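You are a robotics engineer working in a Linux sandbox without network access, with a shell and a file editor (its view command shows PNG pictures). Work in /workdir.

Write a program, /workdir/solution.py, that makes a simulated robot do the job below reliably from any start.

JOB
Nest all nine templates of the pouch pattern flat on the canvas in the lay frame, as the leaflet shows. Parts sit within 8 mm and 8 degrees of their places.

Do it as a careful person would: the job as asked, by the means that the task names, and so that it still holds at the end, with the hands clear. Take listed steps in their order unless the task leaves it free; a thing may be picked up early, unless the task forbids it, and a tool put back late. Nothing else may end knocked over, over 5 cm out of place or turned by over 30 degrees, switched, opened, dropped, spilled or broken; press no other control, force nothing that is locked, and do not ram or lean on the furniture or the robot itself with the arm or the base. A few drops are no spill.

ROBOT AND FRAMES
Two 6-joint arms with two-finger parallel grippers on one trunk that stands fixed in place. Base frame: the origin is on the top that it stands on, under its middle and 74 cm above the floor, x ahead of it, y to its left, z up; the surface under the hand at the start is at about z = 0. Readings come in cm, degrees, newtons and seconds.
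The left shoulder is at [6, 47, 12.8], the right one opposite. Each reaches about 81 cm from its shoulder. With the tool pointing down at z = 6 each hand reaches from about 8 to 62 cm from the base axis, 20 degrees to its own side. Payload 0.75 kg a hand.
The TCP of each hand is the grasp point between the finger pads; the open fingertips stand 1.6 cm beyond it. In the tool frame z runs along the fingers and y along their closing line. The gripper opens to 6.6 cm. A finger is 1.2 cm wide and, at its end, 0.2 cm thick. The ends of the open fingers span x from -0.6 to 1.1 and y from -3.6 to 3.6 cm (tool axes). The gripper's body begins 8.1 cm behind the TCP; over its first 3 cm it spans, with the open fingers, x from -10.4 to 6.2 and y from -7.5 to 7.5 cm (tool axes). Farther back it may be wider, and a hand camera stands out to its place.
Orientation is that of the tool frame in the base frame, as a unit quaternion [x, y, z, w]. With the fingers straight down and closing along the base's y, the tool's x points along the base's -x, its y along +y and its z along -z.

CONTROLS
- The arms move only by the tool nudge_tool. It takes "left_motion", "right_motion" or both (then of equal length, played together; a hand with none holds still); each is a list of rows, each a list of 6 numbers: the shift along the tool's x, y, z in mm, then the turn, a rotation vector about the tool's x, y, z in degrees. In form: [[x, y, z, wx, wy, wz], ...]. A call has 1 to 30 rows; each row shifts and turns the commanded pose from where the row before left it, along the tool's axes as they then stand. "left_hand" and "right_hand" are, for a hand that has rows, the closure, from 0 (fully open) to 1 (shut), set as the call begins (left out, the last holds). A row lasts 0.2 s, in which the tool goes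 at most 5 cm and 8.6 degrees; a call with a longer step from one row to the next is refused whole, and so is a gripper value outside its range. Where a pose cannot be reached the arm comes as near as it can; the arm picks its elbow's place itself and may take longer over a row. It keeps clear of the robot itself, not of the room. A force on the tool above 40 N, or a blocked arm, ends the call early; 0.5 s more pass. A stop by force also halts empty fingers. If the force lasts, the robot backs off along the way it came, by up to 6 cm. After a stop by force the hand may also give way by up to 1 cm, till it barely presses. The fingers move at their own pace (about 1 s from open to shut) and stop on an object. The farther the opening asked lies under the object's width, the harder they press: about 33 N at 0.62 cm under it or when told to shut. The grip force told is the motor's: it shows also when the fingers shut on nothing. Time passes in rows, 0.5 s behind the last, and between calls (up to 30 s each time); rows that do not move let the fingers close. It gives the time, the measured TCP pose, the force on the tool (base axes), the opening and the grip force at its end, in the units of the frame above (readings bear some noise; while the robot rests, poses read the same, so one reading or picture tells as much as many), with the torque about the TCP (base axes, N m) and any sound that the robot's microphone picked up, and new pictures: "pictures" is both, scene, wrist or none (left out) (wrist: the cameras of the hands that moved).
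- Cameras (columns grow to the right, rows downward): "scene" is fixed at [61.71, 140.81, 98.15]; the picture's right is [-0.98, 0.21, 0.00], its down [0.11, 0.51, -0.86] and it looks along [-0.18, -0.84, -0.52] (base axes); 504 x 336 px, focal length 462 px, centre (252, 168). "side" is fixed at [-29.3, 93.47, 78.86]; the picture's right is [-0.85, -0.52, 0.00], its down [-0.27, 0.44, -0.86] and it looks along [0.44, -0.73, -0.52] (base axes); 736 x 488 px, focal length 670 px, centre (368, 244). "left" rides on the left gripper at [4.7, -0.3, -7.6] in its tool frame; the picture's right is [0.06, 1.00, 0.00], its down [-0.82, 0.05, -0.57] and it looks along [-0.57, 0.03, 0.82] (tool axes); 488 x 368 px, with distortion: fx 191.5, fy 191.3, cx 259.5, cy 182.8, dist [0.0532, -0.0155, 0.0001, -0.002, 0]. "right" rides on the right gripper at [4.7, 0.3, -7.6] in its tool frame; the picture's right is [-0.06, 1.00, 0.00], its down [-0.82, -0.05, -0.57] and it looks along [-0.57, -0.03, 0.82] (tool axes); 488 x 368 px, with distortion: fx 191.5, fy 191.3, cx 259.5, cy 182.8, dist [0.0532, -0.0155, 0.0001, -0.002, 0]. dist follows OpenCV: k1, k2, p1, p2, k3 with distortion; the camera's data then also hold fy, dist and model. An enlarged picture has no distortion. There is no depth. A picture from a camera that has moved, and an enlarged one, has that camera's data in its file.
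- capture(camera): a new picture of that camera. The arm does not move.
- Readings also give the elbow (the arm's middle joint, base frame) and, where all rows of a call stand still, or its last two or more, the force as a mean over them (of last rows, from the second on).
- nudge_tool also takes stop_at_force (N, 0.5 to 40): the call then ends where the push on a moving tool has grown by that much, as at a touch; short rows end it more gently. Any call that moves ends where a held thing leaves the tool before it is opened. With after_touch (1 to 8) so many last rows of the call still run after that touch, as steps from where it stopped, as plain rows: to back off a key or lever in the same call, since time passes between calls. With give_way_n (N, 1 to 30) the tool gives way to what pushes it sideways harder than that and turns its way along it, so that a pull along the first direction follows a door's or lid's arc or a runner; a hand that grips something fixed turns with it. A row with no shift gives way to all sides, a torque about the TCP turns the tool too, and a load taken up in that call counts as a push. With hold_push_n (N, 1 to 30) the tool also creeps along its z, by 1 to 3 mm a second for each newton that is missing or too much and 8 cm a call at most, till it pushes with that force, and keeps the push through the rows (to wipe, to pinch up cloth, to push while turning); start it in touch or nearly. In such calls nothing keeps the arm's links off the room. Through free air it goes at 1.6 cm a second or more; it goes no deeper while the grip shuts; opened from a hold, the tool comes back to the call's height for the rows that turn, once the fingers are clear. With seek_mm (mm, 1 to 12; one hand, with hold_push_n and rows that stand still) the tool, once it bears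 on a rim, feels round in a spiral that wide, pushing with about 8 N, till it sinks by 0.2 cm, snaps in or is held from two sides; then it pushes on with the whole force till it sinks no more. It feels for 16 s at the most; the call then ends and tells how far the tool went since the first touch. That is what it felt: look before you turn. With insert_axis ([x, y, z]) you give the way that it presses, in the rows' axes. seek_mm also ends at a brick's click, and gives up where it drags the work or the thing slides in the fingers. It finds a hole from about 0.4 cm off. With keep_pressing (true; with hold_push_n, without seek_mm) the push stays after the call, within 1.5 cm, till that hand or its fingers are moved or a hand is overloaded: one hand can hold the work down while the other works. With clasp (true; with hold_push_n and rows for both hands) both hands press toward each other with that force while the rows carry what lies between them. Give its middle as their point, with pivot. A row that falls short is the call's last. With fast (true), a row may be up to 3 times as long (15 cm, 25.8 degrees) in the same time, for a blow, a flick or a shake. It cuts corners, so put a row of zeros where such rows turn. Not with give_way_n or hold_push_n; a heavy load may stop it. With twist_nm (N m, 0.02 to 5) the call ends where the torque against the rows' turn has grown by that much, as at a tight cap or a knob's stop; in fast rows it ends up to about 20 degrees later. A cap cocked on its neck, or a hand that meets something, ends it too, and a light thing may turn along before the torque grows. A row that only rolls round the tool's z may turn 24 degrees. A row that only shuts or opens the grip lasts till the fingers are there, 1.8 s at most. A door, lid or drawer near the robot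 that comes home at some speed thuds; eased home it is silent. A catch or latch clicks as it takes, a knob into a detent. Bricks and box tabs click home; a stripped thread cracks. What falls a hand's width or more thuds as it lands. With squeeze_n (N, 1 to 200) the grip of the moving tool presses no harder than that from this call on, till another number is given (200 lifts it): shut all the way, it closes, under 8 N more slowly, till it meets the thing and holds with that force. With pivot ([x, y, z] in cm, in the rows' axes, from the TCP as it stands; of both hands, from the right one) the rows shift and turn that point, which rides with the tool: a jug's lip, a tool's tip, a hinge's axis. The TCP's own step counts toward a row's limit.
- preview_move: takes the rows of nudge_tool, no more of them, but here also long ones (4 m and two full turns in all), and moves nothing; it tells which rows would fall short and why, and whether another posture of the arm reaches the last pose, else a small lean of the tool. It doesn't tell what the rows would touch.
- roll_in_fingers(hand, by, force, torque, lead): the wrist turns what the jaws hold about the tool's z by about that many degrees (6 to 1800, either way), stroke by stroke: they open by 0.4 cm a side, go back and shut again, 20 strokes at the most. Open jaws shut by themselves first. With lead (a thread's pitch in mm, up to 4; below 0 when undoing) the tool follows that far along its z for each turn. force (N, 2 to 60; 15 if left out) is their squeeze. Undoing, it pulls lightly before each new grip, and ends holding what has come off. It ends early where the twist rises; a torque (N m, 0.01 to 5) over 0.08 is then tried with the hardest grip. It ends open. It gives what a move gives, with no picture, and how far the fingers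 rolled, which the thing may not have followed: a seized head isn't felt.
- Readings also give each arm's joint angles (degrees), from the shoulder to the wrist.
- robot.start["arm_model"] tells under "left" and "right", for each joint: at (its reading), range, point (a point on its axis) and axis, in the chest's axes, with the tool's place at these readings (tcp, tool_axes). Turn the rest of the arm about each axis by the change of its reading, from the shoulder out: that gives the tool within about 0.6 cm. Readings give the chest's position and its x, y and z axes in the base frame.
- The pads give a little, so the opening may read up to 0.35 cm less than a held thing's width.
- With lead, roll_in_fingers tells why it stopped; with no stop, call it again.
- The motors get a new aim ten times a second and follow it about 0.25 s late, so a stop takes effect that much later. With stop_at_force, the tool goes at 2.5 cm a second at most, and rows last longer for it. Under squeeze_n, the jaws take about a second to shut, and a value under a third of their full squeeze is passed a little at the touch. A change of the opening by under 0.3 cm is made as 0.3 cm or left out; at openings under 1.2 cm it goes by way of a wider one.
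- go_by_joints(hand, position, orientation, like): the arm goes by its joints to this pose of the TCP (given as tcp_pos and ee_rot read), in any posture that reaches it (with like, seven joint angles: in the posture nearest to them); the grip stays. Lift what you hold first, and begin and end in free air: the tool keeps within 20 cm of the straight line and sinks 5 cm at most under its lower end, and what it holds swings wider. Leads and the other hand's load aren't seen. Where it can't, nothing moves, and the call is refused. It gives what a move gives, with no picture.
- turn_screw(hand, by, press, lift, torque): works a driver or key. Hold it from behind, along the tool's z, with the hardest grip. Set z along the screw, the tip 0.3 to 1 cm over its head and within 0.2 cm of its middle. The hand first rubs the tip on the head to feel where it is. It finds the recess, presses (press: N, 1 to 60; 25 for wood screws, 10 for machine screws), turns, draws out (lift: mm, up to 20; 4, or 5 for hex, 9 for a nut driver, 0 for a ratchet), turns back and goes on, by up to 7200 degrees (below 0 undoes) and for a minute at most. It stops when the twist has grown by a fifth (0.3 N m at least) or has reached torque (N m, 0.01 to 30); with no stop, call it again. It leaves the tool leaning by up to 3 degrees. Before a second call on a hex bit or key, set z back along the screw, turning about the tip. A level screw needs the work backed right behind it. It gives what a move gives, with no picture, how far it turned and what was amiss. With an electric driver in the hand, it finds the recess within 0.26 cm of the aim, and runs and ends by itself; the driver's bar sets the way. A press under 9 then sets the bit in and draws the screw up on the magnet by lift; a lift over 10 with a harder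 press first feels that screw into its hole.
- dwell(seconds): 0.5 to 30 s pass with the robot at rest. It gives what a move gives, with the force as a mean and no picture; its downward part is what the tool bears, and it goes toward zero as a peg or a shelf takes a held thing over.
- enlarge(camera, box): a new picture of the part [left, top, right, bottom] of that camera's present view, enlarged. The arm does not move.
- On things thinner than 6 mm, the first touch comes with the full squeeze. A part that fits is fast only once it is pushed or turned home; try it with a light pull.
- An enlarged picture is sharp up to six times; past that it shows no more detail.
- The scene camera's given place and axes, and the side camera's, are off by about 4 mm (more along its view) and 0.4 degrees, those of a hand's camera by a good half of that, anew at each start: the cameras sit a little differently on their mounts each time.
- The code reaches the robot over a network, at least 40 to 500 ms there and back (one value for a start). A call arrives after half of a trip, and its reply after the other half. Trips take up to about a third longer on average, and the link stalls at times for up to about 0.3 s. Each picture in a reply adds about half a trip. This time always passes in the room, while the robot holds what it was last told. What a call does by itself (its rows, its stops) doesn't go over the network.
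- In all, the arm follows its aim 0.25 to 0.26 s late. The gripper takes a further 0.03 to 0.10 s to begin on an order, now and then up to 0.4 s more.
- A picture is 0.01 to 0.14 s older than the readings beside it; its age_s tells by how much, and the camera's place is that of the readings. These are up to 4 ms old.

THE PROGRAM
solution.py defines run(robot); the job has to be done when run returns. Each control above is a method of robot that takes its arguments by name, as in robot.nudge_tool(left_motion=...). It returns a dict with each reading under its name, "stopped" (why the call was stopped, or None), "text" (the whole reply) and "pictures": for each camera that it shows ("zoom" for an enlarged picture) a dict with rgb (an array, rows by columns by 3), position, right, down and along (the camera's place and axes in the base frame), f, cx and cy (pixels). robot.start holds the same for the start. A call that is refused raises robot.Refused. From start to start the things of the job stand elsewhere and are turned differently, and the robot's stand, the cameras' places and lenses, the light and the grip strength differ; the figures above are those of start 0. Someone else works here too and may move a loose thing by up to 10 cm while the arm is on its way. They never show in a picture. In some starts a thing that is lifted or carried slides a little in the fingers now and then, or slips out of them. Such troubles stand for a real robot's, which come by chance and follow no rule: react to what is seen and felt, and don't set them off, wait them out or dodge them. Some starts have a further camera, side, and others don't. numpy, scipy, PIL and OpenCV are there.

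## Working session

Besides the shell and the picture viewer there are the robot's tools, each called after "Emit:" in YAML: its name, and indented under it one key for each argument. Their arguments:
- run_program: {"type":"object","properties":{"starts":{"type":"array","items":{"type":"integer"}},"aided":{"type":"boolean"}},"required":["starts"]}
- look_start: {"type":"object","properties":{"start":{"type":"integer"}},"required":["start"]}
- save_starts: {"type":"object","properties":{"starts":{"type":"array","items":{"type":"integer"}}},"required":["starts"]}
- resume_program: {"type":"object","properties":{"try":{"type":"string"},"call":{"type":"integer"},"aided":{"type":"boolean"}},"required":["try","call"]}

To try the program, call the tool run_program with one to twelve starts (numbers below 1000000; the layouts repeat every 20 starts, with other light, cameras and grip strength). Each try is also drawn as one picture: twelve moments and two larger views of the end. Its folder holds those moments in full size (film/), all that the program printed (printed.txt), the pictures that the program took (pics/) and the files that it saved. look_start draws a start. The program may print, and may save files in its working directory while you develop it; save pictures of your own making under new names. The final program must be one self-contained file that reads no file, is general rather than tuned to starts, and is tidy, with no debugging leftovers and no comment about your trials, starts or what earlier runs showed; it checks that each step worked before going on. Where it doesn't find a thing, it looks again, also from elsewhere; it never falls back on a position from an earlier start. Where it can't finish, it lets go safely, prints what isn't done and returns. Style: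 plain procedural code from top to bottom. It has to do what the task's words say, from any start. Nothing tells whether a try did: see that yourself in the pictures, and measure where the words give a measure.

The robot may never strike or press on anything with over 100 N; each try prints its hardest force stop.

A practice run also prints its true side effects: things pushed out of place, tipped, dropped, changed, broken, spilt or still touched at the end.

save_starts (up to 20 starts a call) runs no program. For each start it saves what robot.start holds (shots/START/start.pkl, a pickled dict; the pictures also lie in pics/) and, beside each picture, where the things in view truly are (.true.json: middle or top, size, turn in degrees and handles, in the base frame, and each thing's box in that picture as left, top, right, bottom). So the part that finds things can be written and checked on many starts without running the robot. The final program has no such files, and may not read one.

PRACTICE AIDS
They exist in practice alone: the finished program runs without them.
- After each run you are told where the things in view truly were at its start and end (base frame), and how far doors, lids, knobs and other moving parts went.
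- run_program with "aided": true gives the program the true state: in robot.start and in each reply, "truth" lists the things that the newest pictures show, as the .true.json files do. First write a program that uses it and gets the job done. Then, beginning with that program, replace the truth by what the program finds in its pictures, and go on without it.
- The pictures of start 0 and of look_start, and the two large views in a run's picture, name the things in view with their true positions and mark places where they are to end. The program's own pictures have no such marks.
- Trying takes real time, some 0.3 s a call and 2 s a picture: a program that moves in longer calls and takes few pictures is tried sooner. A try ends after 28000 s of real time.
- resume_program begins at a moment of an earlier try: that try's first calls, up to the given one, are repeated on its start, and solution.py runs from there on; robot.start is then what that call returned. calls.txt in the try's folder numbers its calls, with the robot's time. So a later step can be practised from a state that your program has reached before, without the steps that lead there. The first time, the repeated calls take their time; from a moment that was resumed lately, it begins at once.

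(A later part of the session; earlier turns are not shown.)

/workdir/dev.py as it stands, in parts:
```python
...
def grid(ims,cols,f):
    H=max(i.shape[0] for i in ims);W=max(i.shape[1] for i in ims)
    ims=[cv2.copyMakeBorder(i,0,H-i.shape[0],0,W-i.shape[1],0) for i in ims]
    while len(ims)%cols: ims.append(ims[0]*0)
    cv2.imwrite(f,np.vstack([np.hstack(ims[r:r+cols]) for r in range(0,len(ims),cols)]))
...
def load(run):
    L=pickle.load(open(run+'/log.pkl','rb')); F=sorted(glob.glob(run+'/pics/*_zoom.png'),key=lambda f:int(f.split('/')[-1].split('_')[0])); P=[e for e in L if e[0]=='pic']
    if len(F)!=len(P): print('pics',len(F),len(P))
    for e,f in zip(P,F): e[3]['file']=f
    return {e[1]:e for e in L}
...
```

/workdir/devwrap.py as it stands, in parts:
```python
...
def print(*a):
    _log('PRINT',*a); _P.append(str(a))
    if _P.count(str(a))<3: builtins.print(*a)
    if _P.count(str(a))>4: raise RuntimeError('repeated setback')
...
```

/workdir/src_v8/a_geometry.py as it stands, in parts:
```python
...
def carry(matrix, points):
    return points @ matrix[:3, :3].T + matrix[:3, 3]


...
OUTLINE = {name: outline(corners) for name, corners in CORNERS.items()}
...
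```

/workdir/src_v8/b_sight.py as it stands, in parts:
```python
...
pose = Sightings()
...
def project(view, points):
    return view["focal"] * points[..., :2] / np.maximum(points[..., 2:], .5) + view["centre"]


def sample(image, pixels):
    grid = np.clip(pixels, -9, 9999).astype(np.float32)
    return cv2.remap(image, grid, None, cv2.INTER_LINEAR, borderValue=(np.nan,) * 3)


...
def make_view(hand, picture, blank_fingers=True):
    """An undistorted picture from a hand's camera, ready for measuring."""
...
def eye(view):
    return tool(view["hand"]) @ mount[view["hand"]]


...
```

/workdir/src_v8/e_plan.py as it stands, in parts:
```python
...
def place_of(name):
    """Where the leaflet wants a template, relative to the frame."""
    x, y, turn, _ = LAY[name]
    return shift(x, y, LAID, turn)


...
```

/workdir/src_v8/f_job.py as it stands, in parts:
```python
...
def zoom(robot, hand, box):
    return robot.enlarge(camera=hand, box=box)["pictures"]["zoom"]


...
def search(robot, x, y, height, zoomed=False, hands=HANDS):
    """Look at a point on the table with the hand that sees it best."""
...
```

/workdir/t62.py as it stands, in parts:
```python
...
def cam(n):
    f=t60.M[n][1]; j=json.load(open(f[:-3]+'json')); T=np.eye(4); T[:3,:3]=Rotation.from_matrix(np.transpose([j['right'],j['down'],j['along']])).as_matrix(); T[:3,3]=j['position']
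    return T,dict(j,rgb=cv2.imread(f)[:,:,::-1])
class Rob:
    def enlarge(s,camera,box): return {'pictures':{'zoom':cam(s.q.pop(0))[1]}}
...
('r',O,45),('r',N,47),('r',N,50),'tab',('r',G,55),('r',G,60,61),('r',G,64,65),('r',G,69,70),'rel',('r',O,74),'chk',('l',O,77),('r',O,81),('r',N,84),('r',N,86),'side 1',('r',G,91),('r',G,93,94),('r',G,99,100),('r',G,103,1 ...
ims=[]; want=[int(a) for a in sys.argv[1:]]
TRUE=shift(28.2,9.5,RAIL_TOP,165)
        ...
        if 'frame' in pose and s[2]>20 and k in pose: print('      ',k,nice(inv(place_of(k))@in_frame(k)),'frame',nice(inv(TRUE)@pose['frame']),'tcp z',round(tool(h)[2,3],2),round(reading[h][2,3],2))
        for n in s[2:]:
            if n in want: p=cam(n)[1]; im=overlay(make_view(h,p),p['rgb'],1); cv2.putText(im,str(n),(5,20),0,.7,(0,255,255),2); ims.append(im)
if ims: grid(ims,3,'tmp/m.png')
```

View /workdir/tmp/m.png

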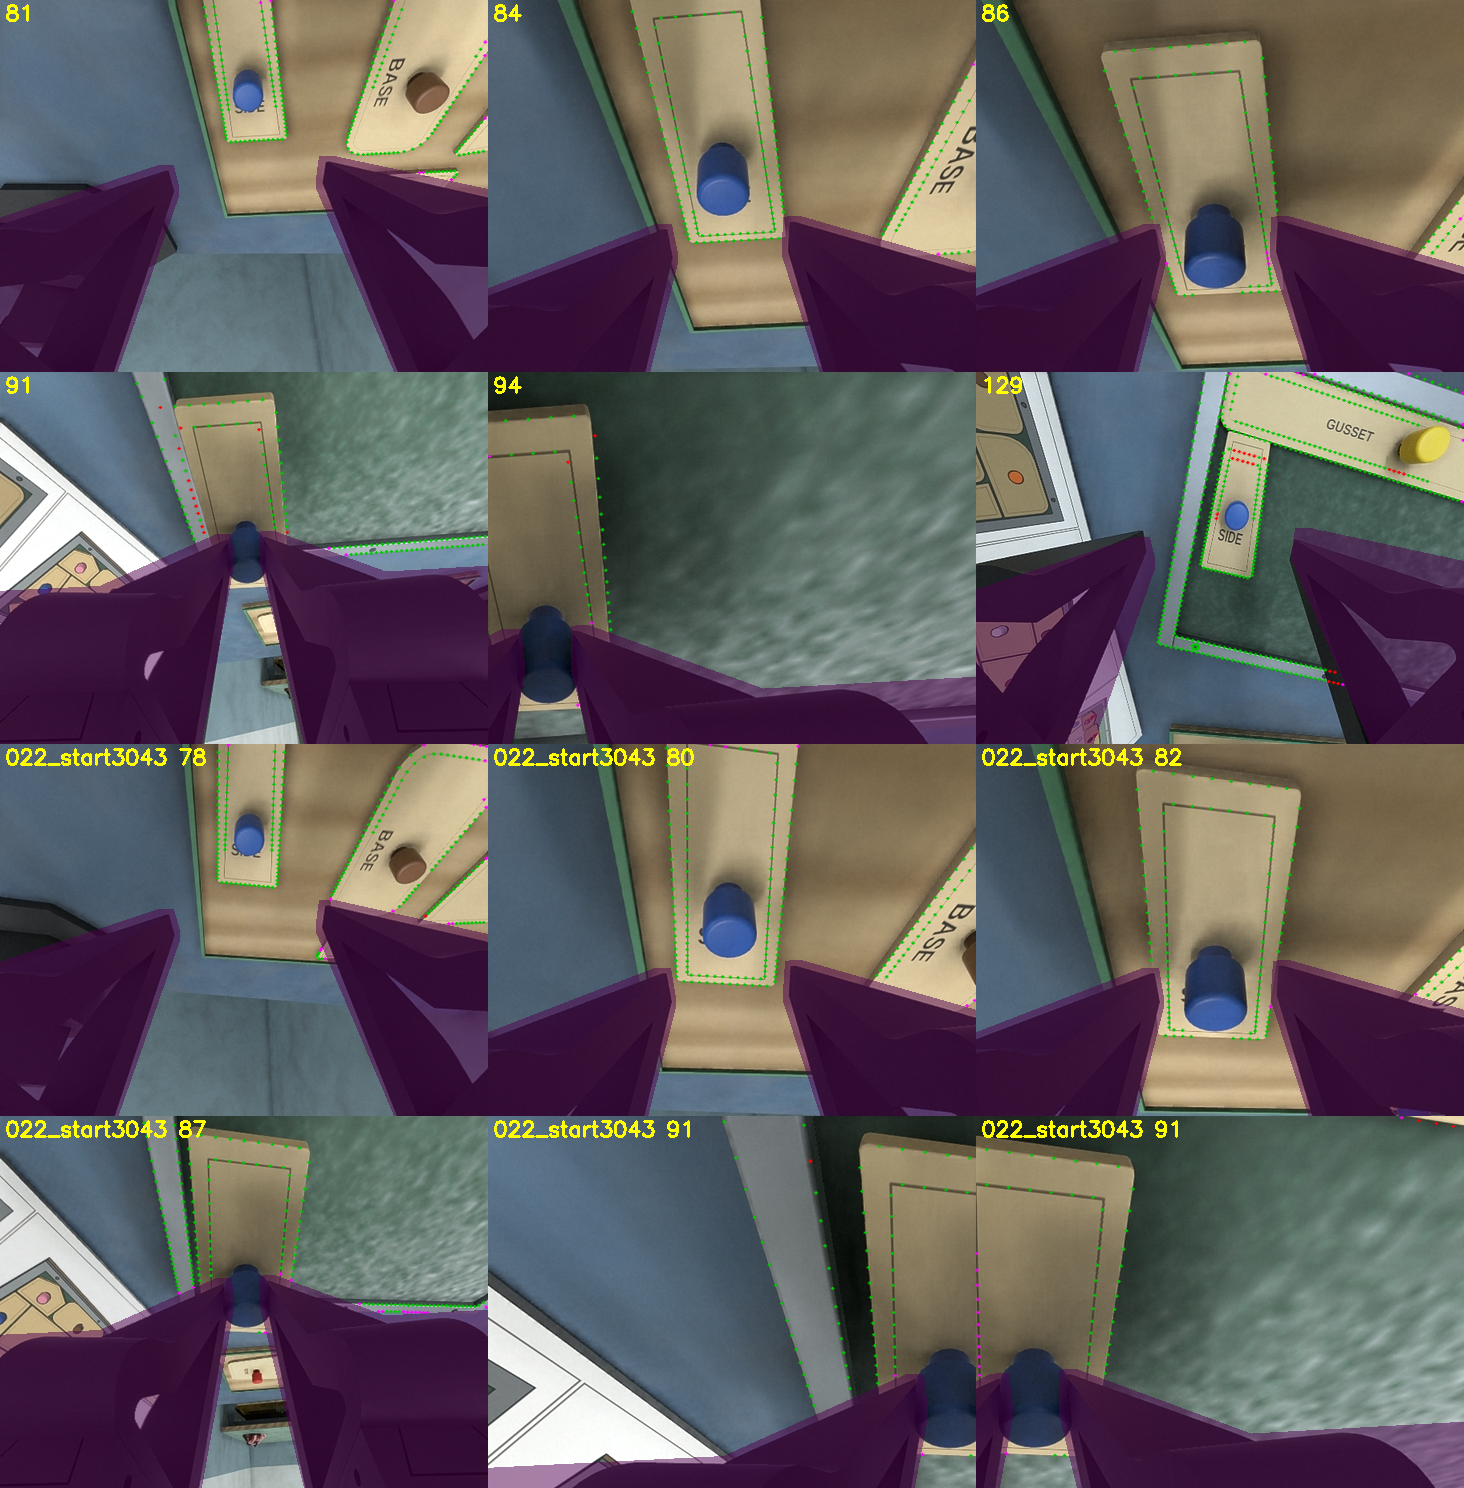

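```bash
cd /workdir; cat > t63.py <<'E'
import sys; sys.argv=sys.argv[:1]
src=open('t62.py').read().replace("        for n in s[2:]:\n","        if s[2] in (81,84,125,129,131,136): rect(h,s[2])\n        for n in s[2:]:\n").replace("ims=[]; want","""RE=[]
def rect(h,n):
    v=make_view(h,cam(n)[1],False); P=pose['frame']@place_of('side 1') if n>100 else pose['side 1']
    st=np.arange(-200,201)/30; g=np.stack(np.broadcast_arrays(st[None,80:-80],-st[:,None],0),-1)
    im=np.nan_to_num(sample(v['rgb'],project(v,carry(inv(eye(v))@P,g))))[:,:,::-1].astype(np.uint8).copy()
    cv2.polylines(im,[np.int32(OUTLINE['side'][:,:2]*(30,-30)+(120,200))],True,(0,0,255)); cv2.putText(im,str(n),(5,20),0,.7,(0,255,255),2); RE.append(im)
ims=[]; want""")
exec(src); grid(RE,6,'tmp/m.png')
E
python3 t63.py > /dev/null
```

```text
(no output)
```

View /workdir/tmp/m.png

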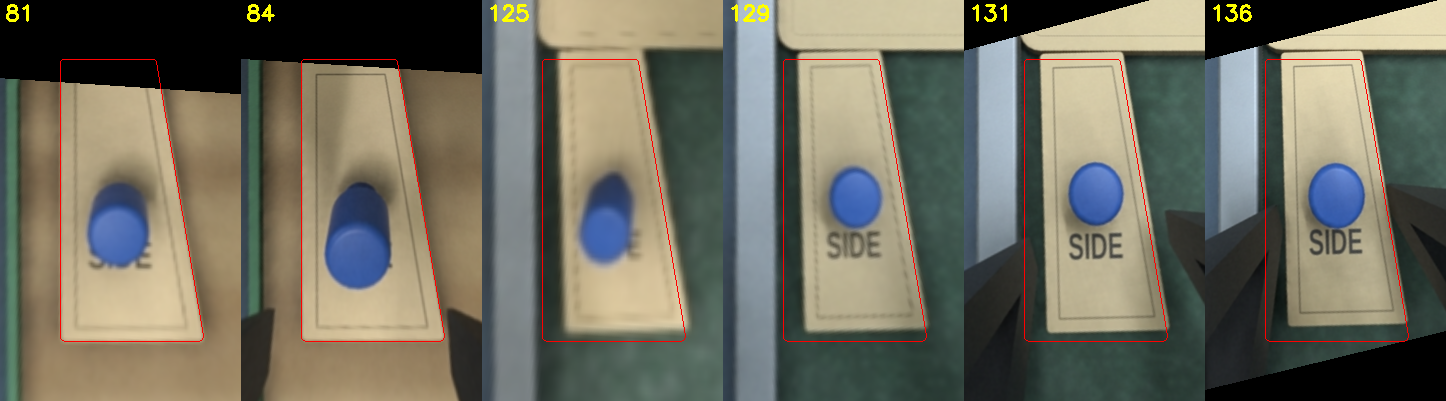

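```bash
cd /workdir; cat > solution.py <<'E'
def run(robot):
    print({k:v for k,v in robot.start.items() if k.startswith('right') or k in ('t','stopped')})
    print(robot.start.get('text','')[-400:])
    robot.enlarge(camera='right',box=[110,0,410,228])
    robot.enlarge(camera='right',box=[190,90,330,200])
E
```

```text
(no output)
```

Emit:
resume_program:
  try: "021_start3043"
  call: 87

```text
start 3043: the program ran to its end; ended at 198 s after 2 calls; force stops 0; side effects: pouch side b broken; pouch side b is still touched; picture: runs/023_start3043/film.png
truly, at the start (base frame, cm): lay frame middle [28.2, 9.5, 1.0], turned 165.0 degrees; gusset template middle [33.8, 50.0, 2.1], turned -6.0 degrees; tab template middle [28.3, -36.7, 2.1], turned 4.0 degrees; side template middle [41.9, -36.6, 2.1], turned -86.0 degrees; face panel template middle [42.3, 38.1, 2.1], turned 84.0 degrees; body panel template middle [48.8, -25.5, 2.1], turned -86.0 degrees; side template middle [27.3, -25.8, 2.1], turned 4.0 degrees; flap template middle [31.4, 39.2, 2.1], turned 84.0 degrees; sole panel template middle [37.7, -26.0, 2.1], turned -86.0 degrees; pocket template middle [21.3, 37.2, 2.1], turned -55.0 degrees; pouch fittings board middle [39.4, -29.6, 0.6], turned -86.0 degrees; pouch leaflet middle [61.4, 10.7, 13.3], turned -89.0 degrees; pouch parts board middle [33.0, 42.6, 0.6], turned -96.0 degrees
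truly, at the end (base frame, cm): lay frame middle [28.2, 9.5, 1.0], turned 165.0 degrees; gusset template middle [29.0, 0.8, 2.6], turned 165.0 degrees; tab template middle [14.4, 4.8, 2.6], turned 165.0 degrees; side template middle [41.9, -36.6, 2.1], turned -86.0 degrees; face panel template middle [42.3, 38.1, 2.1], turned 84.0 degrees; body panel template middle [48.8, -25.5, 2.1], turned -86.0 degrees; side template middle [27.3, -25.8, 2.1], turned 4.0 degrees; flap template middle [31.4, 39.2, 2.1], turned 84.0 degrees; sole panel template middle [37.7, -26.0, 2.1], turned -86.0 degrees; pocket template middle [21.3, 37.2, 2.1], turned -55.0 degrees; pouch fittings board middle [39.4, -29.6, 0.6], turned -86.0 degrees; pouch parts board middle [33.0, 42.6, 0.6], turned -96.0 degrees
{'stopped': None, 't': 197.7, 'right_tcp_pos': [27.24, -26.01, 3.66], 'right_ee_rot': [0.66, 0.719, -0.142, 0.162], 'right_contact_force': [-1.2, -1.0, 0.5], 'right_mean force': [-0.23, -1.04, 0.21], 'right_ft_torque': [0.03, -0.05, 0.02], 'right_opening': 1.36, 'right_finger_force': 27.2, 'right_joint angles': [55.3, 12.8, 0.0, 116.4, -17.0, 70.8, 148.7], 'right_elbow': [13.1, -36.8, 40.72], "right joints allow a turn about the tool's z of": [20.0, -320.0]}
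0.5]
right_mean force: [-0.23, -1.04, 0.21]
right_ft_torque: [0.03, -0.05, 0.02]
right_opening: 1.36
right_finger_force: 27.2
right_joint angles: [55.3, 12.8, 0.0, 116.4, -17.0, 70.8, 148.7]
right_elbow: [13.1, -36.8, 40.72]
right joints allow a turn about the tool's z of: [20.0, -320.0]
chest position: [0.02, 0.0, 12.79]
chest axes: [[1.0, 0.0, 0.0], [0.0, 1.0, 0.0], [0.0, 0.0, 1.0]]
heard: crack
```

```bash
cd /workdir; ls runs/023_start3043/pics; cat > solution.py <<'E'
def run(robot):
    def p(r): print([r.get(k) for k in ('t','right_tcp_pos','right_opening','right_finger_force','right_contact_force')],'crack' in r.get('text',''))
    p(robot.start)
    robot.enlarge(camera='right',box=[190,90,330,200])
    robot.enlarge(camera='scene',box=[330,40,430,110])
    for c in (.5,.58,.64,.68,.72,.76,.8,.85,1):
        p(robot.nudge_tool(right_motion=[[0]*6]*4,right_hand=c))
    robot.enlarge(camera='right',box=[190,90,330,200])
E
```

```text
112_zoom.json
112_zoom.png
113_zoom.json
113_zoom.png
```

Emit:
resume_program:
  try: "021_start3043"
  call: 86

```text
start 3043: the program ran to its end; ended at 210 s after 12 calls; force stops 0; side effects: pouch side b broken; pouch side b is still touched; picture: runs/024_start3043/film.png
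truly, at the start (base frame, cm): lay frame middle [28.2, 9.5, 1.0], turned 165.0 degrees; gusset template middle [33.8, 50.0, 2.1], turned -6.0 degrees; tab template middle [28.3, -36.7, 2.1], turned 4.0 degrees; side template middle [41.9, -36.6, 2.1], turned -86.0 degrees; face panel template middle [42.3, 38.1, 2.1], turned 84.0 degrees; body panel template middle [48.8, -25.5, 2.1], turned -86.0 degrees; side template middle [27.3, -25.8, 2.1], turned 4.0 degrees; flap template middle [31.4, 39.2, 2.1], turned 84.0 degrees; sole panel template middle [37.7, -26.0, 2.1], turned -86.0 degrees; pocket template middle [21.3, 37.2, 2.1], turned -55.0 degrees; pouch fittings board middle [39.4, -29.6, 0.6], turned -86.0 degrees; pouch leaflet middle [61.4, 10.7, 13.3], turned -89.0 degrees; pouch parts board middle [33.0, 42.6, 0.6], turned -96.0 degrees
truly, at the end (base frame, cm): lay frame middle [28.2, 9.5, 1.0], turned 165.0 degrees; gusset template middle [29.0, 0.8, 2.6], turned 165.0 degrees; tab template middle [14.4, 4.8, 2.6], turned 165.0 degrees; side template middle [41.9, -36.6, 2.1], turned -86.0 degrees; face panel template middle [42.3, 38.1, 2.1], turned 84.0 degrees; body panel template middle [48.8, -25.5, 2.1], turned -86.0 degrees; side template middle [27.3, -25.8, 2.1], turned 4.0 degrees; flap template middle [31.4, 39.2, 2.1], turned 84.0 degrees; sole panel template middle [37.7, -26.0, 2.1], turned -86.0 degrees; pocket template middle [21.3, 37.2, 2.1], turned -55.0 degrees; pouch fittings board middle [39.4, -29.6, 0.6], turned -86.0 degrees; pouch parts board middle [33.0, 42.6, 0.6], turned -96.0 degrees
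[195.8, [27.26, -25.97, 3.6], 3.78, 0.1, [2.2, 1.8, 0.0]] False
[197.8, [27.24, -26.0, 3.63], 3.31, 0.2, [-0.9, -1.3, -0.3]] False
[199.4, [27.26, -25.96, 3.62], 2.81, 0.1, [2.0, 1.6, -0.4]] False
[201.1, [27.24, -26.0, 3.65], 2.42, 0.0, [-0.2, -1.2, -0.2]] False
[202.5, [27.26, -25.96, 3.64], 2.11, 0.0, [2.3, 1.2, 0.0]] False
[203.9, [27.24, -26.0, 3.69], 1.79, 0.1, [-0.6, -1.5, -0.6]] False
[205.3, [27.25, -25.99, 3.69], 1.72, 5.5, [0.9, 1.8, -0.5]] False
[206.9, [27.25, -25.98, 3.69], 1.64, 12.1, [1.7, 2.7, 0.3]] False
[208.6, [27.26, -25.96, 3.69], 1.44, 16.4, [0.0, 0.9, -0.2]] True
[210.0, [27.24, -26.0, 3.72], 1.36, 27.1, [-1.1, -1.3, -1.1]] False
```

```bash
cd /workdir; ls runs/024_start3043/pics; python3 - <<'E'
import cv2,glob,numpy as np
F=sorted(glob.glob('runs/024_start3043/pics/*zoom.png'))+sorted(glob.glob('runs/023_start3043/pics/*zoom.png'))
ims=[cv2.resize(cv2.imread(f),(488,368)) for f in F]
ims=[np.uint8(255*(i/255.)**.6) for i in ims]
while len(ims)%3: ims.append(ims[0]*0)
cv2.imwrite('tmp/m.png',np.vstack([np.hstack(ims[r:r+3]) for r in range(0,len(ims),3)]))
E
```

```text
110_zoom.json
110_zoom.png
111_zoom.json
111_zoom.png
112_zoom.json
112_zoom.png
123_zoom.json
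123_zoom.png
```

View /workdir/tmp/m.png

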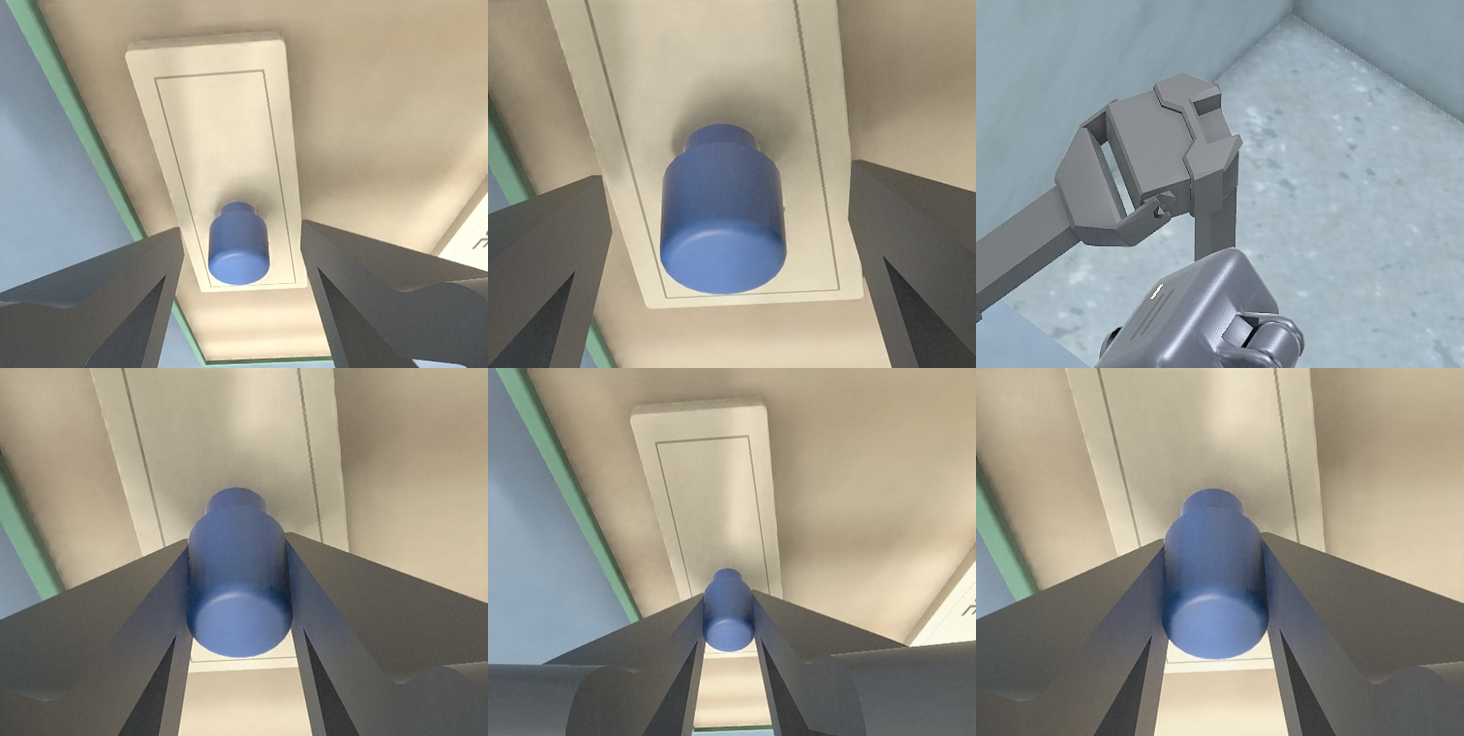

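```bash
cd /workdir; python3 - <<'E'
import glob,re,collections
D=collections.defaultdict(list)
for f in sorted(glob.glob('runs/*/trace.txt')):
    cur=None
    for l in open(f):
        m=re.search(r'PICK (\w+) (\w+)(?: \d)? pitch (-?\d+) head (-?\d+)',l)
        if m: cur=m.groups()
        m=re.search(r'held ([\d.]+)',l)
        if m and cur: D[cur[1]].append((int(cur[3]),int(cur[2]),float(m.group(1)),f[5:-10])); cur=None
for k,v in D.items():
    c=collections.Counter(h%180 for h,*_ in v); print(k,len(v),sorted(c.items()),'open',min(x[2] for x in v),max(x[2] for x in v))
print([x for x in D['side'] if x[0]%180==90])
print([(k,x) for k,v in D.items() for x in v if x[2]<1.58])
E
cat > solution.py <<'E'
import numpy as np
from scipy.spatial.transform import Rotation
def run(robot):
    def p(tag,r): print(tag,[r.get(k) for k in ('right_tcp_pos','right_opening','right_finger_force')],'CRACK' if 'crack' in r.get('text','') else ''); return 'crack' in r.get('text','')
    up=Rotation.from_quat(robot.start['right_ee_rot']).as_matrix()[2]
    at=np.zeros(2)
    for z,a in ((0,20),(0,10),(0,-10),(0,-20),(5,0),(2.5,0),(0,5),(0,-5),(0,0)):
        dz,da=np.array([z,a])-at; at=np.array([z,a])
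        robot.nudge_tool(right_motion=[[*(up*dz/4).tolist(),*(up*da/4).tolist()]]*4+[[0]*6]*2,pivot=[.2,0,.65])
        if p((z,a),robot.nudge_tool(right_motion=[[0]*6]*6,right_hand=1)): break
        robot.nudge_tool(right_motion=[[0]*6]*4,right_hand=.42)
E
```

```text
gusset 93 [(60, 7), (70, 8), (80, 31), (90, 33), (100, 9), (110, 5)] open 1.61 1.68
tab 71 [(0, 3), (10, 3), (20, 3), (30, 3), (40, 5), (50, 14), (60, 8), (70, 4), (80, 11), (90, 6), (100, 6), (160, 4), (170, 1)] open 1.5 1.68
side 178 [(0, 11), (10, 9), (20, 9), (30, 17), (40, 39), (50, 13), (60, 6), (70, 4), (80, 5), (90, 2), (100, 13), (110, 4), (120, 1), (130, 2), (140, 31), (150, 6), (170, 6)] open 1.55 1.68
face 70 [(0, 2), (10, 1), (20, 3), (40, 15), (50, 6), (80, 6), (90, 7), (100, 18), (110, 2), (120, 1), (130, 5), (140, 2), (170, 2)] open 1.62 1.68
body 71 [(0, 11), (10, 10), (20, 3), (30, 3), (40, 1), (70, 2), (80, 6), (90, 2), (100, 3), (110, 3), (120, 1), (150, 9), (160, 8), (170, 9)] open 1.62 1.68
pocket 60 [(0, 5), (10, 5), (20, 1), (60, 3), (70, 6), (80, 3), (100, 2), (110, 2), (130, 10), (140, 9), (160, 4), (170, 10)] open 1.62 1.68
sole 60 [(0, 2), (10, 12), (20, 10), (40, 1), (50, 8), (60, 7), (70, 6), (80, 7), (90, 3), (160, 1), (170, 3)] open 1.62 1.68
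flap 51 [(0, 14), (10, 23), (30, 9), (70, 1), (100, 3), (110, 1)] open 1.62 1.68
[(90, -8, 1.55, '013_start2'), (90, 16, 1.6, '015_start36')]
[('tab', (-160, 0, 1.5, '015_start11')), ('tab', (170, 8, 1.53, '015_start30')), ('tab', (160, 8, 1.52, '015_start6')), ('tab', (-160, 0, 1.5, '017_start11')), ('tab', (-160, 0, 1.5, '018_start11')), ('tab', (160, 8, 1.5, '018_start6')), ('tab', (-170, 8, 1.52, '018_start9')), ('side', (90, -8, 1.55, '013_start2'))]
```

Emit:
resume_program:
  try: "021_start3043"
  call: 86

```text
start 3043: the program ran to its end; ended at 223 s after 14 calls; force stops 0; side effects: pouch side b broken; pouch side b is still touched; picture: runs/025_start3043/film.png
truly, at the start (base frame, cm): lay frame middle [28.2, 9.5, 1.0], turned 165.0 degrees; gusset template middle [33.8, 50.0, 2.1], turned -6.0 degrees; tab template middle [28.3, -36.7, 2.1], turned 4.0 degrees; side template middle [41.9, -36.6, 2.1], turned -86.0 degrees; face panel template middle [42.3, 38.1, 2.1], turned 84.0 degrees; body panel template middle [48.8, -25.5, 2.1], turned -86.0 degrees; side template middle [27.3, -25.8, 2.1], turned 4.0 degrees; flap template middle [31.4, 39.2, 2.1], turned 84.0 degrees; sole panel template middle [37.7, -26.0, 2.1], turned -86.0 degrees; pocket template middle [21.3, 37.2, 2.1], turned -55.0 degrees; pouch fittings board middle [39.4, -29.6, 0.6], turned -86.0 degrees; pouch leaflet middle [61.4, 10.7, 13.3], turned -89.0 degrees; pouch parts board middle [33.0, 42.6, 0.6], turned -96.0 degrees
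truly, at the end (base frame, cm): lay frame middle [28.2, 9.5, 1.0], turned 165.0 degrees; gusset template middle [29.0, 0.8, 2.6], turned 165.0 degrees; tab template middle [14.4, 4.8, 2.6], turned 165.0 degrees; side template middle [41.9, -36.6, 2.1], turned -86.0 degrees; face panel template middle [42.3, 38.1, 2.1], turned 84.0 degrees; body panel template middle [48.8, -25.5, 2.1], turned -86.0 degrees; side template middle [27.5, -25.8, 2.1], turned 5.0 degrees; flap template middle [31.4, 39.2, 2.1], turned 84.0 degrees; sole panel template middle [37.7, -26.0, 2.1], turned -86.0 degrees; pocket template middle [21.3, 37.2, 2.1], turned -55.0 degrees; pouch fittings board middle [39.4, -29.6, 0.6], turned -86.0 degrees; pouch parts board middle [33.0, 42.6, 0.6], turned -96.0 degrees
(0, 20) [[27.31, -25.98, 3.62], 1.64, 26.9] 
(0, 10) [[27.09, -26.02, 3.84], 1.64, 27.1] 
(0, -10) [[27.13, -25.98, 3.82], 1.64, 26.6] 
(0, -20) [[27.08, -25.96, 3.72], 1.64, 26.5] 
(5, 0) [[27.39, -25.98, 3.95], 1.4, 27.3] CRACK
```

```bash
cd /workdir
python3 - <<'E'
import glob,re,collections,pickle,numpy as np
rows=[]
for f in sorted(glob.glob('runs/*/trace.txt')):
    cur=None; G=[]
    try: L={e[1]:e for e in pickle.load(open(f[:-9]+'log.pkl','rb'))}
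    except Exception: continue
    for l in open(f):
        m=re.search(r'PICK (\w+) (\w+)(?: \d)? pitch (-?\d+) head (-?\d+)',l)
        if m: cur=m.groups()
        m=re.search(r'^(\d+) .*held ([\d.]+)',l)
        if m and cur:
            n=int(m.group(1)); e=L[n][2]; later=[L[k][2][cur[0]+'_opening'] for k in range(n+1,n+8) if k in L and L[k][0]=='move']
            G.append((cur[1],int(cur[3]),int(cur[2]),float(m.group(2)),e[cur[0]+'_finger_force'],later[:4],cur[0][0])); cur=None
    if not G: continue
    med=np.median([g[3] for g in G])
    for g in G: rows.append((g,med,f[5:-10]))
for g,med,f in sorted(rows,key=lambda r:(r[0][0],r[0][1]%180)):
    if abs(g[3]-med)>.025 or (g[0]=='tab' and abs((g[1]+90)%180-90)<=20): print(f,g,round(med,2))
print('force range',min(r[0][4] for r in rows),max(r[0][4] for r in rows))
E
```

```text
015_start11 ('body', 10, -8, 1.66, 33.5, [1.66, 1.66, 1.66, 1.66], 'r') 1.63
016_start5 ('body', -170, 8, 1.68, 22.0, [1.68, 1.68, 1.68, 1.68], 'r') 1.64
013_start5 ('body', 30, -8, 1.68, 22.1, [1.68, 1.68, 1.68, 1.68], 'r') 1.64
016_start1 ('body', -80, 0, 1.68, 19.5, [1.68, 1.68, 1.68, 1.68], 'r') 1.65
016_start5 ('body', -30, 8, 1.68, 22.3, [1.68, 1.68, 2.64, 0.0], 'r') 1.64
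019_start1216 ('body', 160, -15, 1.62, 33.2, [1.62, 1.66, 1.66, 1.66], 'r') 1.66
013_start0 ('body', -10, 0, 1.65, 33.2, [1.65, 1.65, 1.65, 1.65], 'r') 1.62
013_start1 ('body', -10, 0, 1.68, 20.0, [1.68, 1.68, 1.68, 1.68], 'r') 1.65
016_start1 ('body', -10, 0, 1.68, 19.4, [1.68, 1.68, 1.68, 1.68], 'r') 1.65
014_start3 ('face', 40, -15, 1.62, 32.6, [1.62, 1.62, 1.62, 1.62], 'l') 1.65
016_start3 ('face', 40, -15, 1.62, 33.2, [1.62, 1.62, 1.62, 1.62], 'l') 1.65
013_start5 ('face', -100, -15, 1.68, 21.4, [1.68, 1.68, 1.68, 1.68], 'l') 1.64
015_start30 ('face', -80, -8, 1.65, 33.0, [1.65, 1.65, 1.65, 1.65], 'l') 1.62
016_start5 ('face', -80, -8, 1.68, 21.8, [1.68, 1.68, 1.68, 1.68], 'l') 1.64
015_start30 ('flap', 10, 0, 1.65, 33.0, [1.62, 1.62, 1.62, 1.62], 'l') 1.62
016_start5 ('flap', 10, -8, 1.68, 21.9, [1.68, 1.68, 1.68, 1.68], 'l') 1.64
019_start1216 ('flap', -110, 0, 1.62, 33.5, [1.62, 1.62, 1.62, 1.62], 'l') 1.66
013_start5 ('flap', -80, -8, 1.68, 21.8, [1.68, 1.68, 1.68, 1.68], 'l') 1.64
013_start5 ('gusset', -100, 0, 1.68, 21.5, [1.68, 1.68, 1.68], 'r') 1.64
013_start5 ('gusset', -100, 0, 1.68, 21.1, [1.68, 1.68, 1.68, 1.68], 'r') 1.64
015_start30 ('gusset', -100, -23, 1.65, 32.5, [1.65, 1.65, 1.65, 1.65], 'l') 1.62
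016_start3 ('gusset', 90, 0, 1.62, 33.2, [1.62, 1.62, 1.62, 1.62], 'l') 1.65
017_start15 ('gusset', 90, 16, 1.61, 23.4, [1.61, 1.61, 1.61, 1.61], 'l') 1.64
016_start5 ('gusset', 100, 0, 1.68, 22.3, [1.68, 1.68, 1.68, 1.68], 'l') 1.64
013_start5 ('pocket', -100, 0, 1.68, 22.0, [1.68, 1.68, 1.68, 1.68], 'l') 1.64
016_start5 ('pocket', -100, 0, 1.68, 21.8, [1.68, 1.68, 1.68, 1.68], 'l') 1.64
016_start3 ('pocket', 130, 0, 1.62, 33.0, [1.62, 1.62, 1.62, 1.62], 'l') 1.65
013_start2 ('side', 90, -8, 1.55, 29.8, [1.55, 1.55, 1.55, 1.55], 'r') 1.64
015_start36 ('side', 90, 16, 1.6, 26.3, [1.6, 1.6, 1.6, 1.6], 'r') 1.65
011_start1 ('side', 100, 0, 1.68, 19.8, [1.68, 1.68, 1.68, 1.68], 'r') 1.65
013_start1 ('side', 100, 0, 1.68, 20.0, [1.68, 1.68, 1.68, 1.68], 'r') 1.65
015_start7 ('side', -40, -8, 1.62, 23.1, [1.62, 1.65, 1.65, 1.65], 'l') 1.65
017_start19 ('side', 140, 8, 1.62, 32.6, [1.62, 1.62, 1.65, 1.65], 'r') 1.65
019_start1216 ('side', 140, 16, 1.62, 32.9, [1.62, 1.62, 1.62, 1.62], 'r') 1.66
015_start30 ('side', -10, -8, 1.65, 32.4, [1.65, 1.65, 1.65, 1.65], 'l') 1.62
016_start1 ('side', 170, 0, 1.68, 20.0, [1.68, 1.68, 1.68, 1.68], 'r') 1.65
016_start1 ('sole', -120, 16, 1.68, 20.0, [1.68, 1.68, 1.68, 1.68], 'r') 1.65
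019_start1216 ('sole', -90, 24, 1.62, 33.0, [1.62, 1.62, 1.62, 1.62], 'r') 1.66
011_start2 ('tab', 0, -15, 1.61, 30.3, [1.61, 1.61, 1.61, 1.61], 'r') 1.64
011_start5 ('tab', 0, -8, 1.6, 21.9, [1.6, 1.6, 1.6, 1.6], 'r') 1.66
013_start5 ('tab', 0, -8, 1.6, 22.1, [1.6, 1.6, 1.6, 1.6], 'r') 1.64
015_start39 ('tab', -170, -8, 1.58, 32.5, [1.58, 1.56, 1.56, 1.56], 'r') 1.64
017_start19 ('tab', -170, -8, 1.59, 33.3, [1.59, 1.59, 1.59, 1.59], 'r') 1.65
018_start9 ('tab', -170, 8, 1.52, 32.9, [1.52, 1.52, 1.48, 1.48], 'r') 1.63
015_start11 ('tab', -160, 0, 1.5, 33.4, [1.5, 1.5, 1.5, 1.5], 'r') 1.63
017_start11 ('tab', -160, 0, 1.5, 33.1, [1.5, 1.5, 1.5, 1.5], 'r') 1.63
018_start11 ('tab', -160, 0, 1.5, 33.0, [1.5, 1.5, 1.5, 1.5], 'r') 1.63
014_start3 ('tab', -130, 0, 1.62, 32.7, [1.62, 1.62, 1.62, 1.62], 'r') 1.65
016_start3 ('tab', -130, 0, 1.62, 33.2, [1.62, 1.62, 1.62, 1.62], 'r') 1.65
019_start1063 ('tab', -130, 0, 1.63, 24.2, [1.63, 1.63, 1.63, 1.63], 'r') 1.66
013_start1 ('tab', -100, 0, 1.68, 20.1, [1.68, 1.68, 1.68, 1.68], 'r') 1.65
016_start1 ('tab', -100, 0, 1.68, 20.4, [1.68, 1.68, 1.68, 1.68], 'r') 1.65
013_start2 ('tab', 90, 16, 1.61, 30.0, [1.61, 1.61, 1.61, 1.61], 'r') 1.64
015_start17 ('tab', -90, -15, 1.6, 22.9, [1.6, 1.6, 1.6, 1.6], 'r') 1.64
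015_start7 ('tab', -90, -8, 1.62, 23.1, [1.62, 1.62, 1.62, 1.62], 'r') 1.65
016_start10 ('tab', -90, -8, 1.58, 32.8, [1.58, 1.58, 1.58, 2.69], 'r') 1.63
019_start1130 ('tab', -90, -8, 1.58, 29.3, [1.58, 1.58, 1.58, 1.58], 'r') 1.64
011_start1 ('tab', 100, -8, 1.68, 20.5, [1.68, 1.68, 1.68, 1.68], 'r') 1.65
019_start1042 ('tab', -80, -15, 1.66, 30.7, [1.66, 1.66, 1.66, 1.66], 'r') 1.63
013_start2 ('tab', 160, 16, 1.61, 29.9, [1.61, 1.61, 1.61, 1.61], 'r') 1.64
015_start6 ('tab', 160, 8, 1.52, 33.1, [1.52, 1.52, 1.52, 1.52], 'r') 1.63
018_start17 ('tab', 160, 16, 1.6, 23.3, [1.6, 1.6, 1.6, 1.6], 'r') 1.64
018_start6 ('tab', 160, 8, 1.5, 32.7, [1.5, 1.5, 1.5, 1.5], 'r') 1.63
015_start30 ('tab', 170, 8, 1.53, 33.1, [1.53, 1.53, 1.53, 1.53], 'r') 1.62
force range 19.4 33.8
```

```bash
cd /workdir; cat > solution.py <<'E'
import numpy as np
from scipy.spatial.transform import Rotation
def run(robot):
    R0=Rotation.from_quat(robot.start['right_ee_rot']); up=R0.as_matrix()[2]
    def p(tag,r):
        print(tag,round(np.degrees((Rotation.from_quat(r['right_ee_rot'])*R0.inv()).as_rotvec()[2]),1),r['right_opening'],r['right_finger_force'],'CRACK' if 'crack' in r.get('text','') else ''); return 'crack' in r.get('text','')
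    at=0
    def to(a):
        nonlocal at
        robot.nudge_tool(right_motion=[[0,0,0,*(up*(a-at)/4).tolist()]]*4+[[0]*6]*2,pivot=[.2,0,.65]); at=a
    for a in (12,10,8,6,4,2,0,-2,-4,-6,-8,-10,-12):
        to(a)
        if p(a,robot.nudge_tool(right_motion=[[0]*6]*10,right_hand=1,squeeze_n=10)): return
        robot.nudge_tool(right_motion=[[0]*6]*4,right_hand=.42)
    to(0)
    for f in (6,8,10,12,13,14,15,16,17,18,20,22,24,26):
        if p(f'F{f}',robot.nudge_tool(right_motion=[[0]*6]*10,right_hand=1,squeeze_n=f)): return
E
```

```text
(no output)
```

Emit:
resume_program:
  try: "021_start3043"
  call: 86

```text
start 3043: the program ran to its end; ended at 332 s after 52 calls; force stops 0; side effects: pouch side b broken; pouch side b is still touched; picture: runs/026_start3043/film.png
truly, at the start (base frame, cm): lay frame middle [28.2, 9.5, 1.0], turned 165.0 degrees; gusset template middle [33.8, 50.0, 2.1], turned -6.0 degrees; tab template middle [28.3, -36.7, 2.1], turned 4.0 degrees; side template middle [41.9, -36.6, 2.1], turned -86.0 degrees; face panel template middle [42.3, 38.1, 2.1], turned 84.0 degrees; body panel template middle [48.8, -25.5, 2.1], turned -86.0 degrees; side template middle [27.3, -25.8, 2.1], turned 4.0 degrees; flap template middle [31.4, 39.2, 2.1], turned 84.0 degrees; sole panel template middle [37.7, -26.0, 2.1], turned -86.0 degrees; pocket template middle [21.3, 37.2, 2.1], turned -55.0 degrees; pouch fittings board middle [39.4, -29.6, 0.6], turned -86.0 degrees; pouch leaflet middle [61.4, 10.7, 13.3], turned -89.0 degrees; pouch parts board middle [33.0, 42.6, 0.6], turned -96.0 degrees
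truly, at the end (base frame, cm): lay frame middle [28.2, 9.5, 1.0], turned 165.0 degrees; gusset template middle [29.0, 0.8, 2.6], turned 165.0 degrees; tab template middle [14.4, 4.8, 2.6], turned 165.0 degrees; side template middle [41.9, -36.6, 2.1], turned -86.0 degrees; face panel template middle [42.3, 38.1, 2.1], turned 84.0 degrees; body panel template middle [48.8, -25.5, 2.1], turned -86.0 degrees; side template middle [27.3, -25.6, 2.2], turned 5.0 degrees; flap template middle [31.4, 39.2, 2.1], turned 84.0 degrees; sole panel template middle [37.7, -26.0, 2.1], turned -86.0 degrees; pocket template middle [21.3, 37.2, 2.1], turned -55.0 degrees; pouch fittings board middle [39.4, -29.6, 0.6], turned -86.0 degrees; pouch parts board middle [33.0, 42.6, 0.6], turned -96.0 degrees
12 11.8 1.72 8.0 
10 10.3 1.72 8.5 
8 8.7 1.72 8.1 
6 6.1 1.72 8.2 
4 4.2 1.68 8.0 
2 2.3 1.68 8.4 
0 0.3 1.68 8.3 
-2 -1.4 1.68 8.1 
-4 -3.4 1.72 7.8 
-6 -5.6 1.72 8.3 
-8 -7.4 1.72 8.3 
-10 -9.6 1.72 8.3 
-12 -11.7 1.72 8.6 
F6 0.0 1.68 6.9 
F8 0.0 1.68 5.9 
F10 -0.0 1.68 7.9 
F12 -0.1 1.68 10.7 
F13 -0.2 1.64 13.0 
F14 -0.2 1.64 13.3 
F15 -0.2 1.64 13.3 
F16 -0.2 1.64 16.0 
F17 -0.0 1.64 16.3 
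F18 -0.0 1.64 15.6 
F20 -0.0 1.64 15.6 
F22 -0.0 1.48 22.7 CRACK
```

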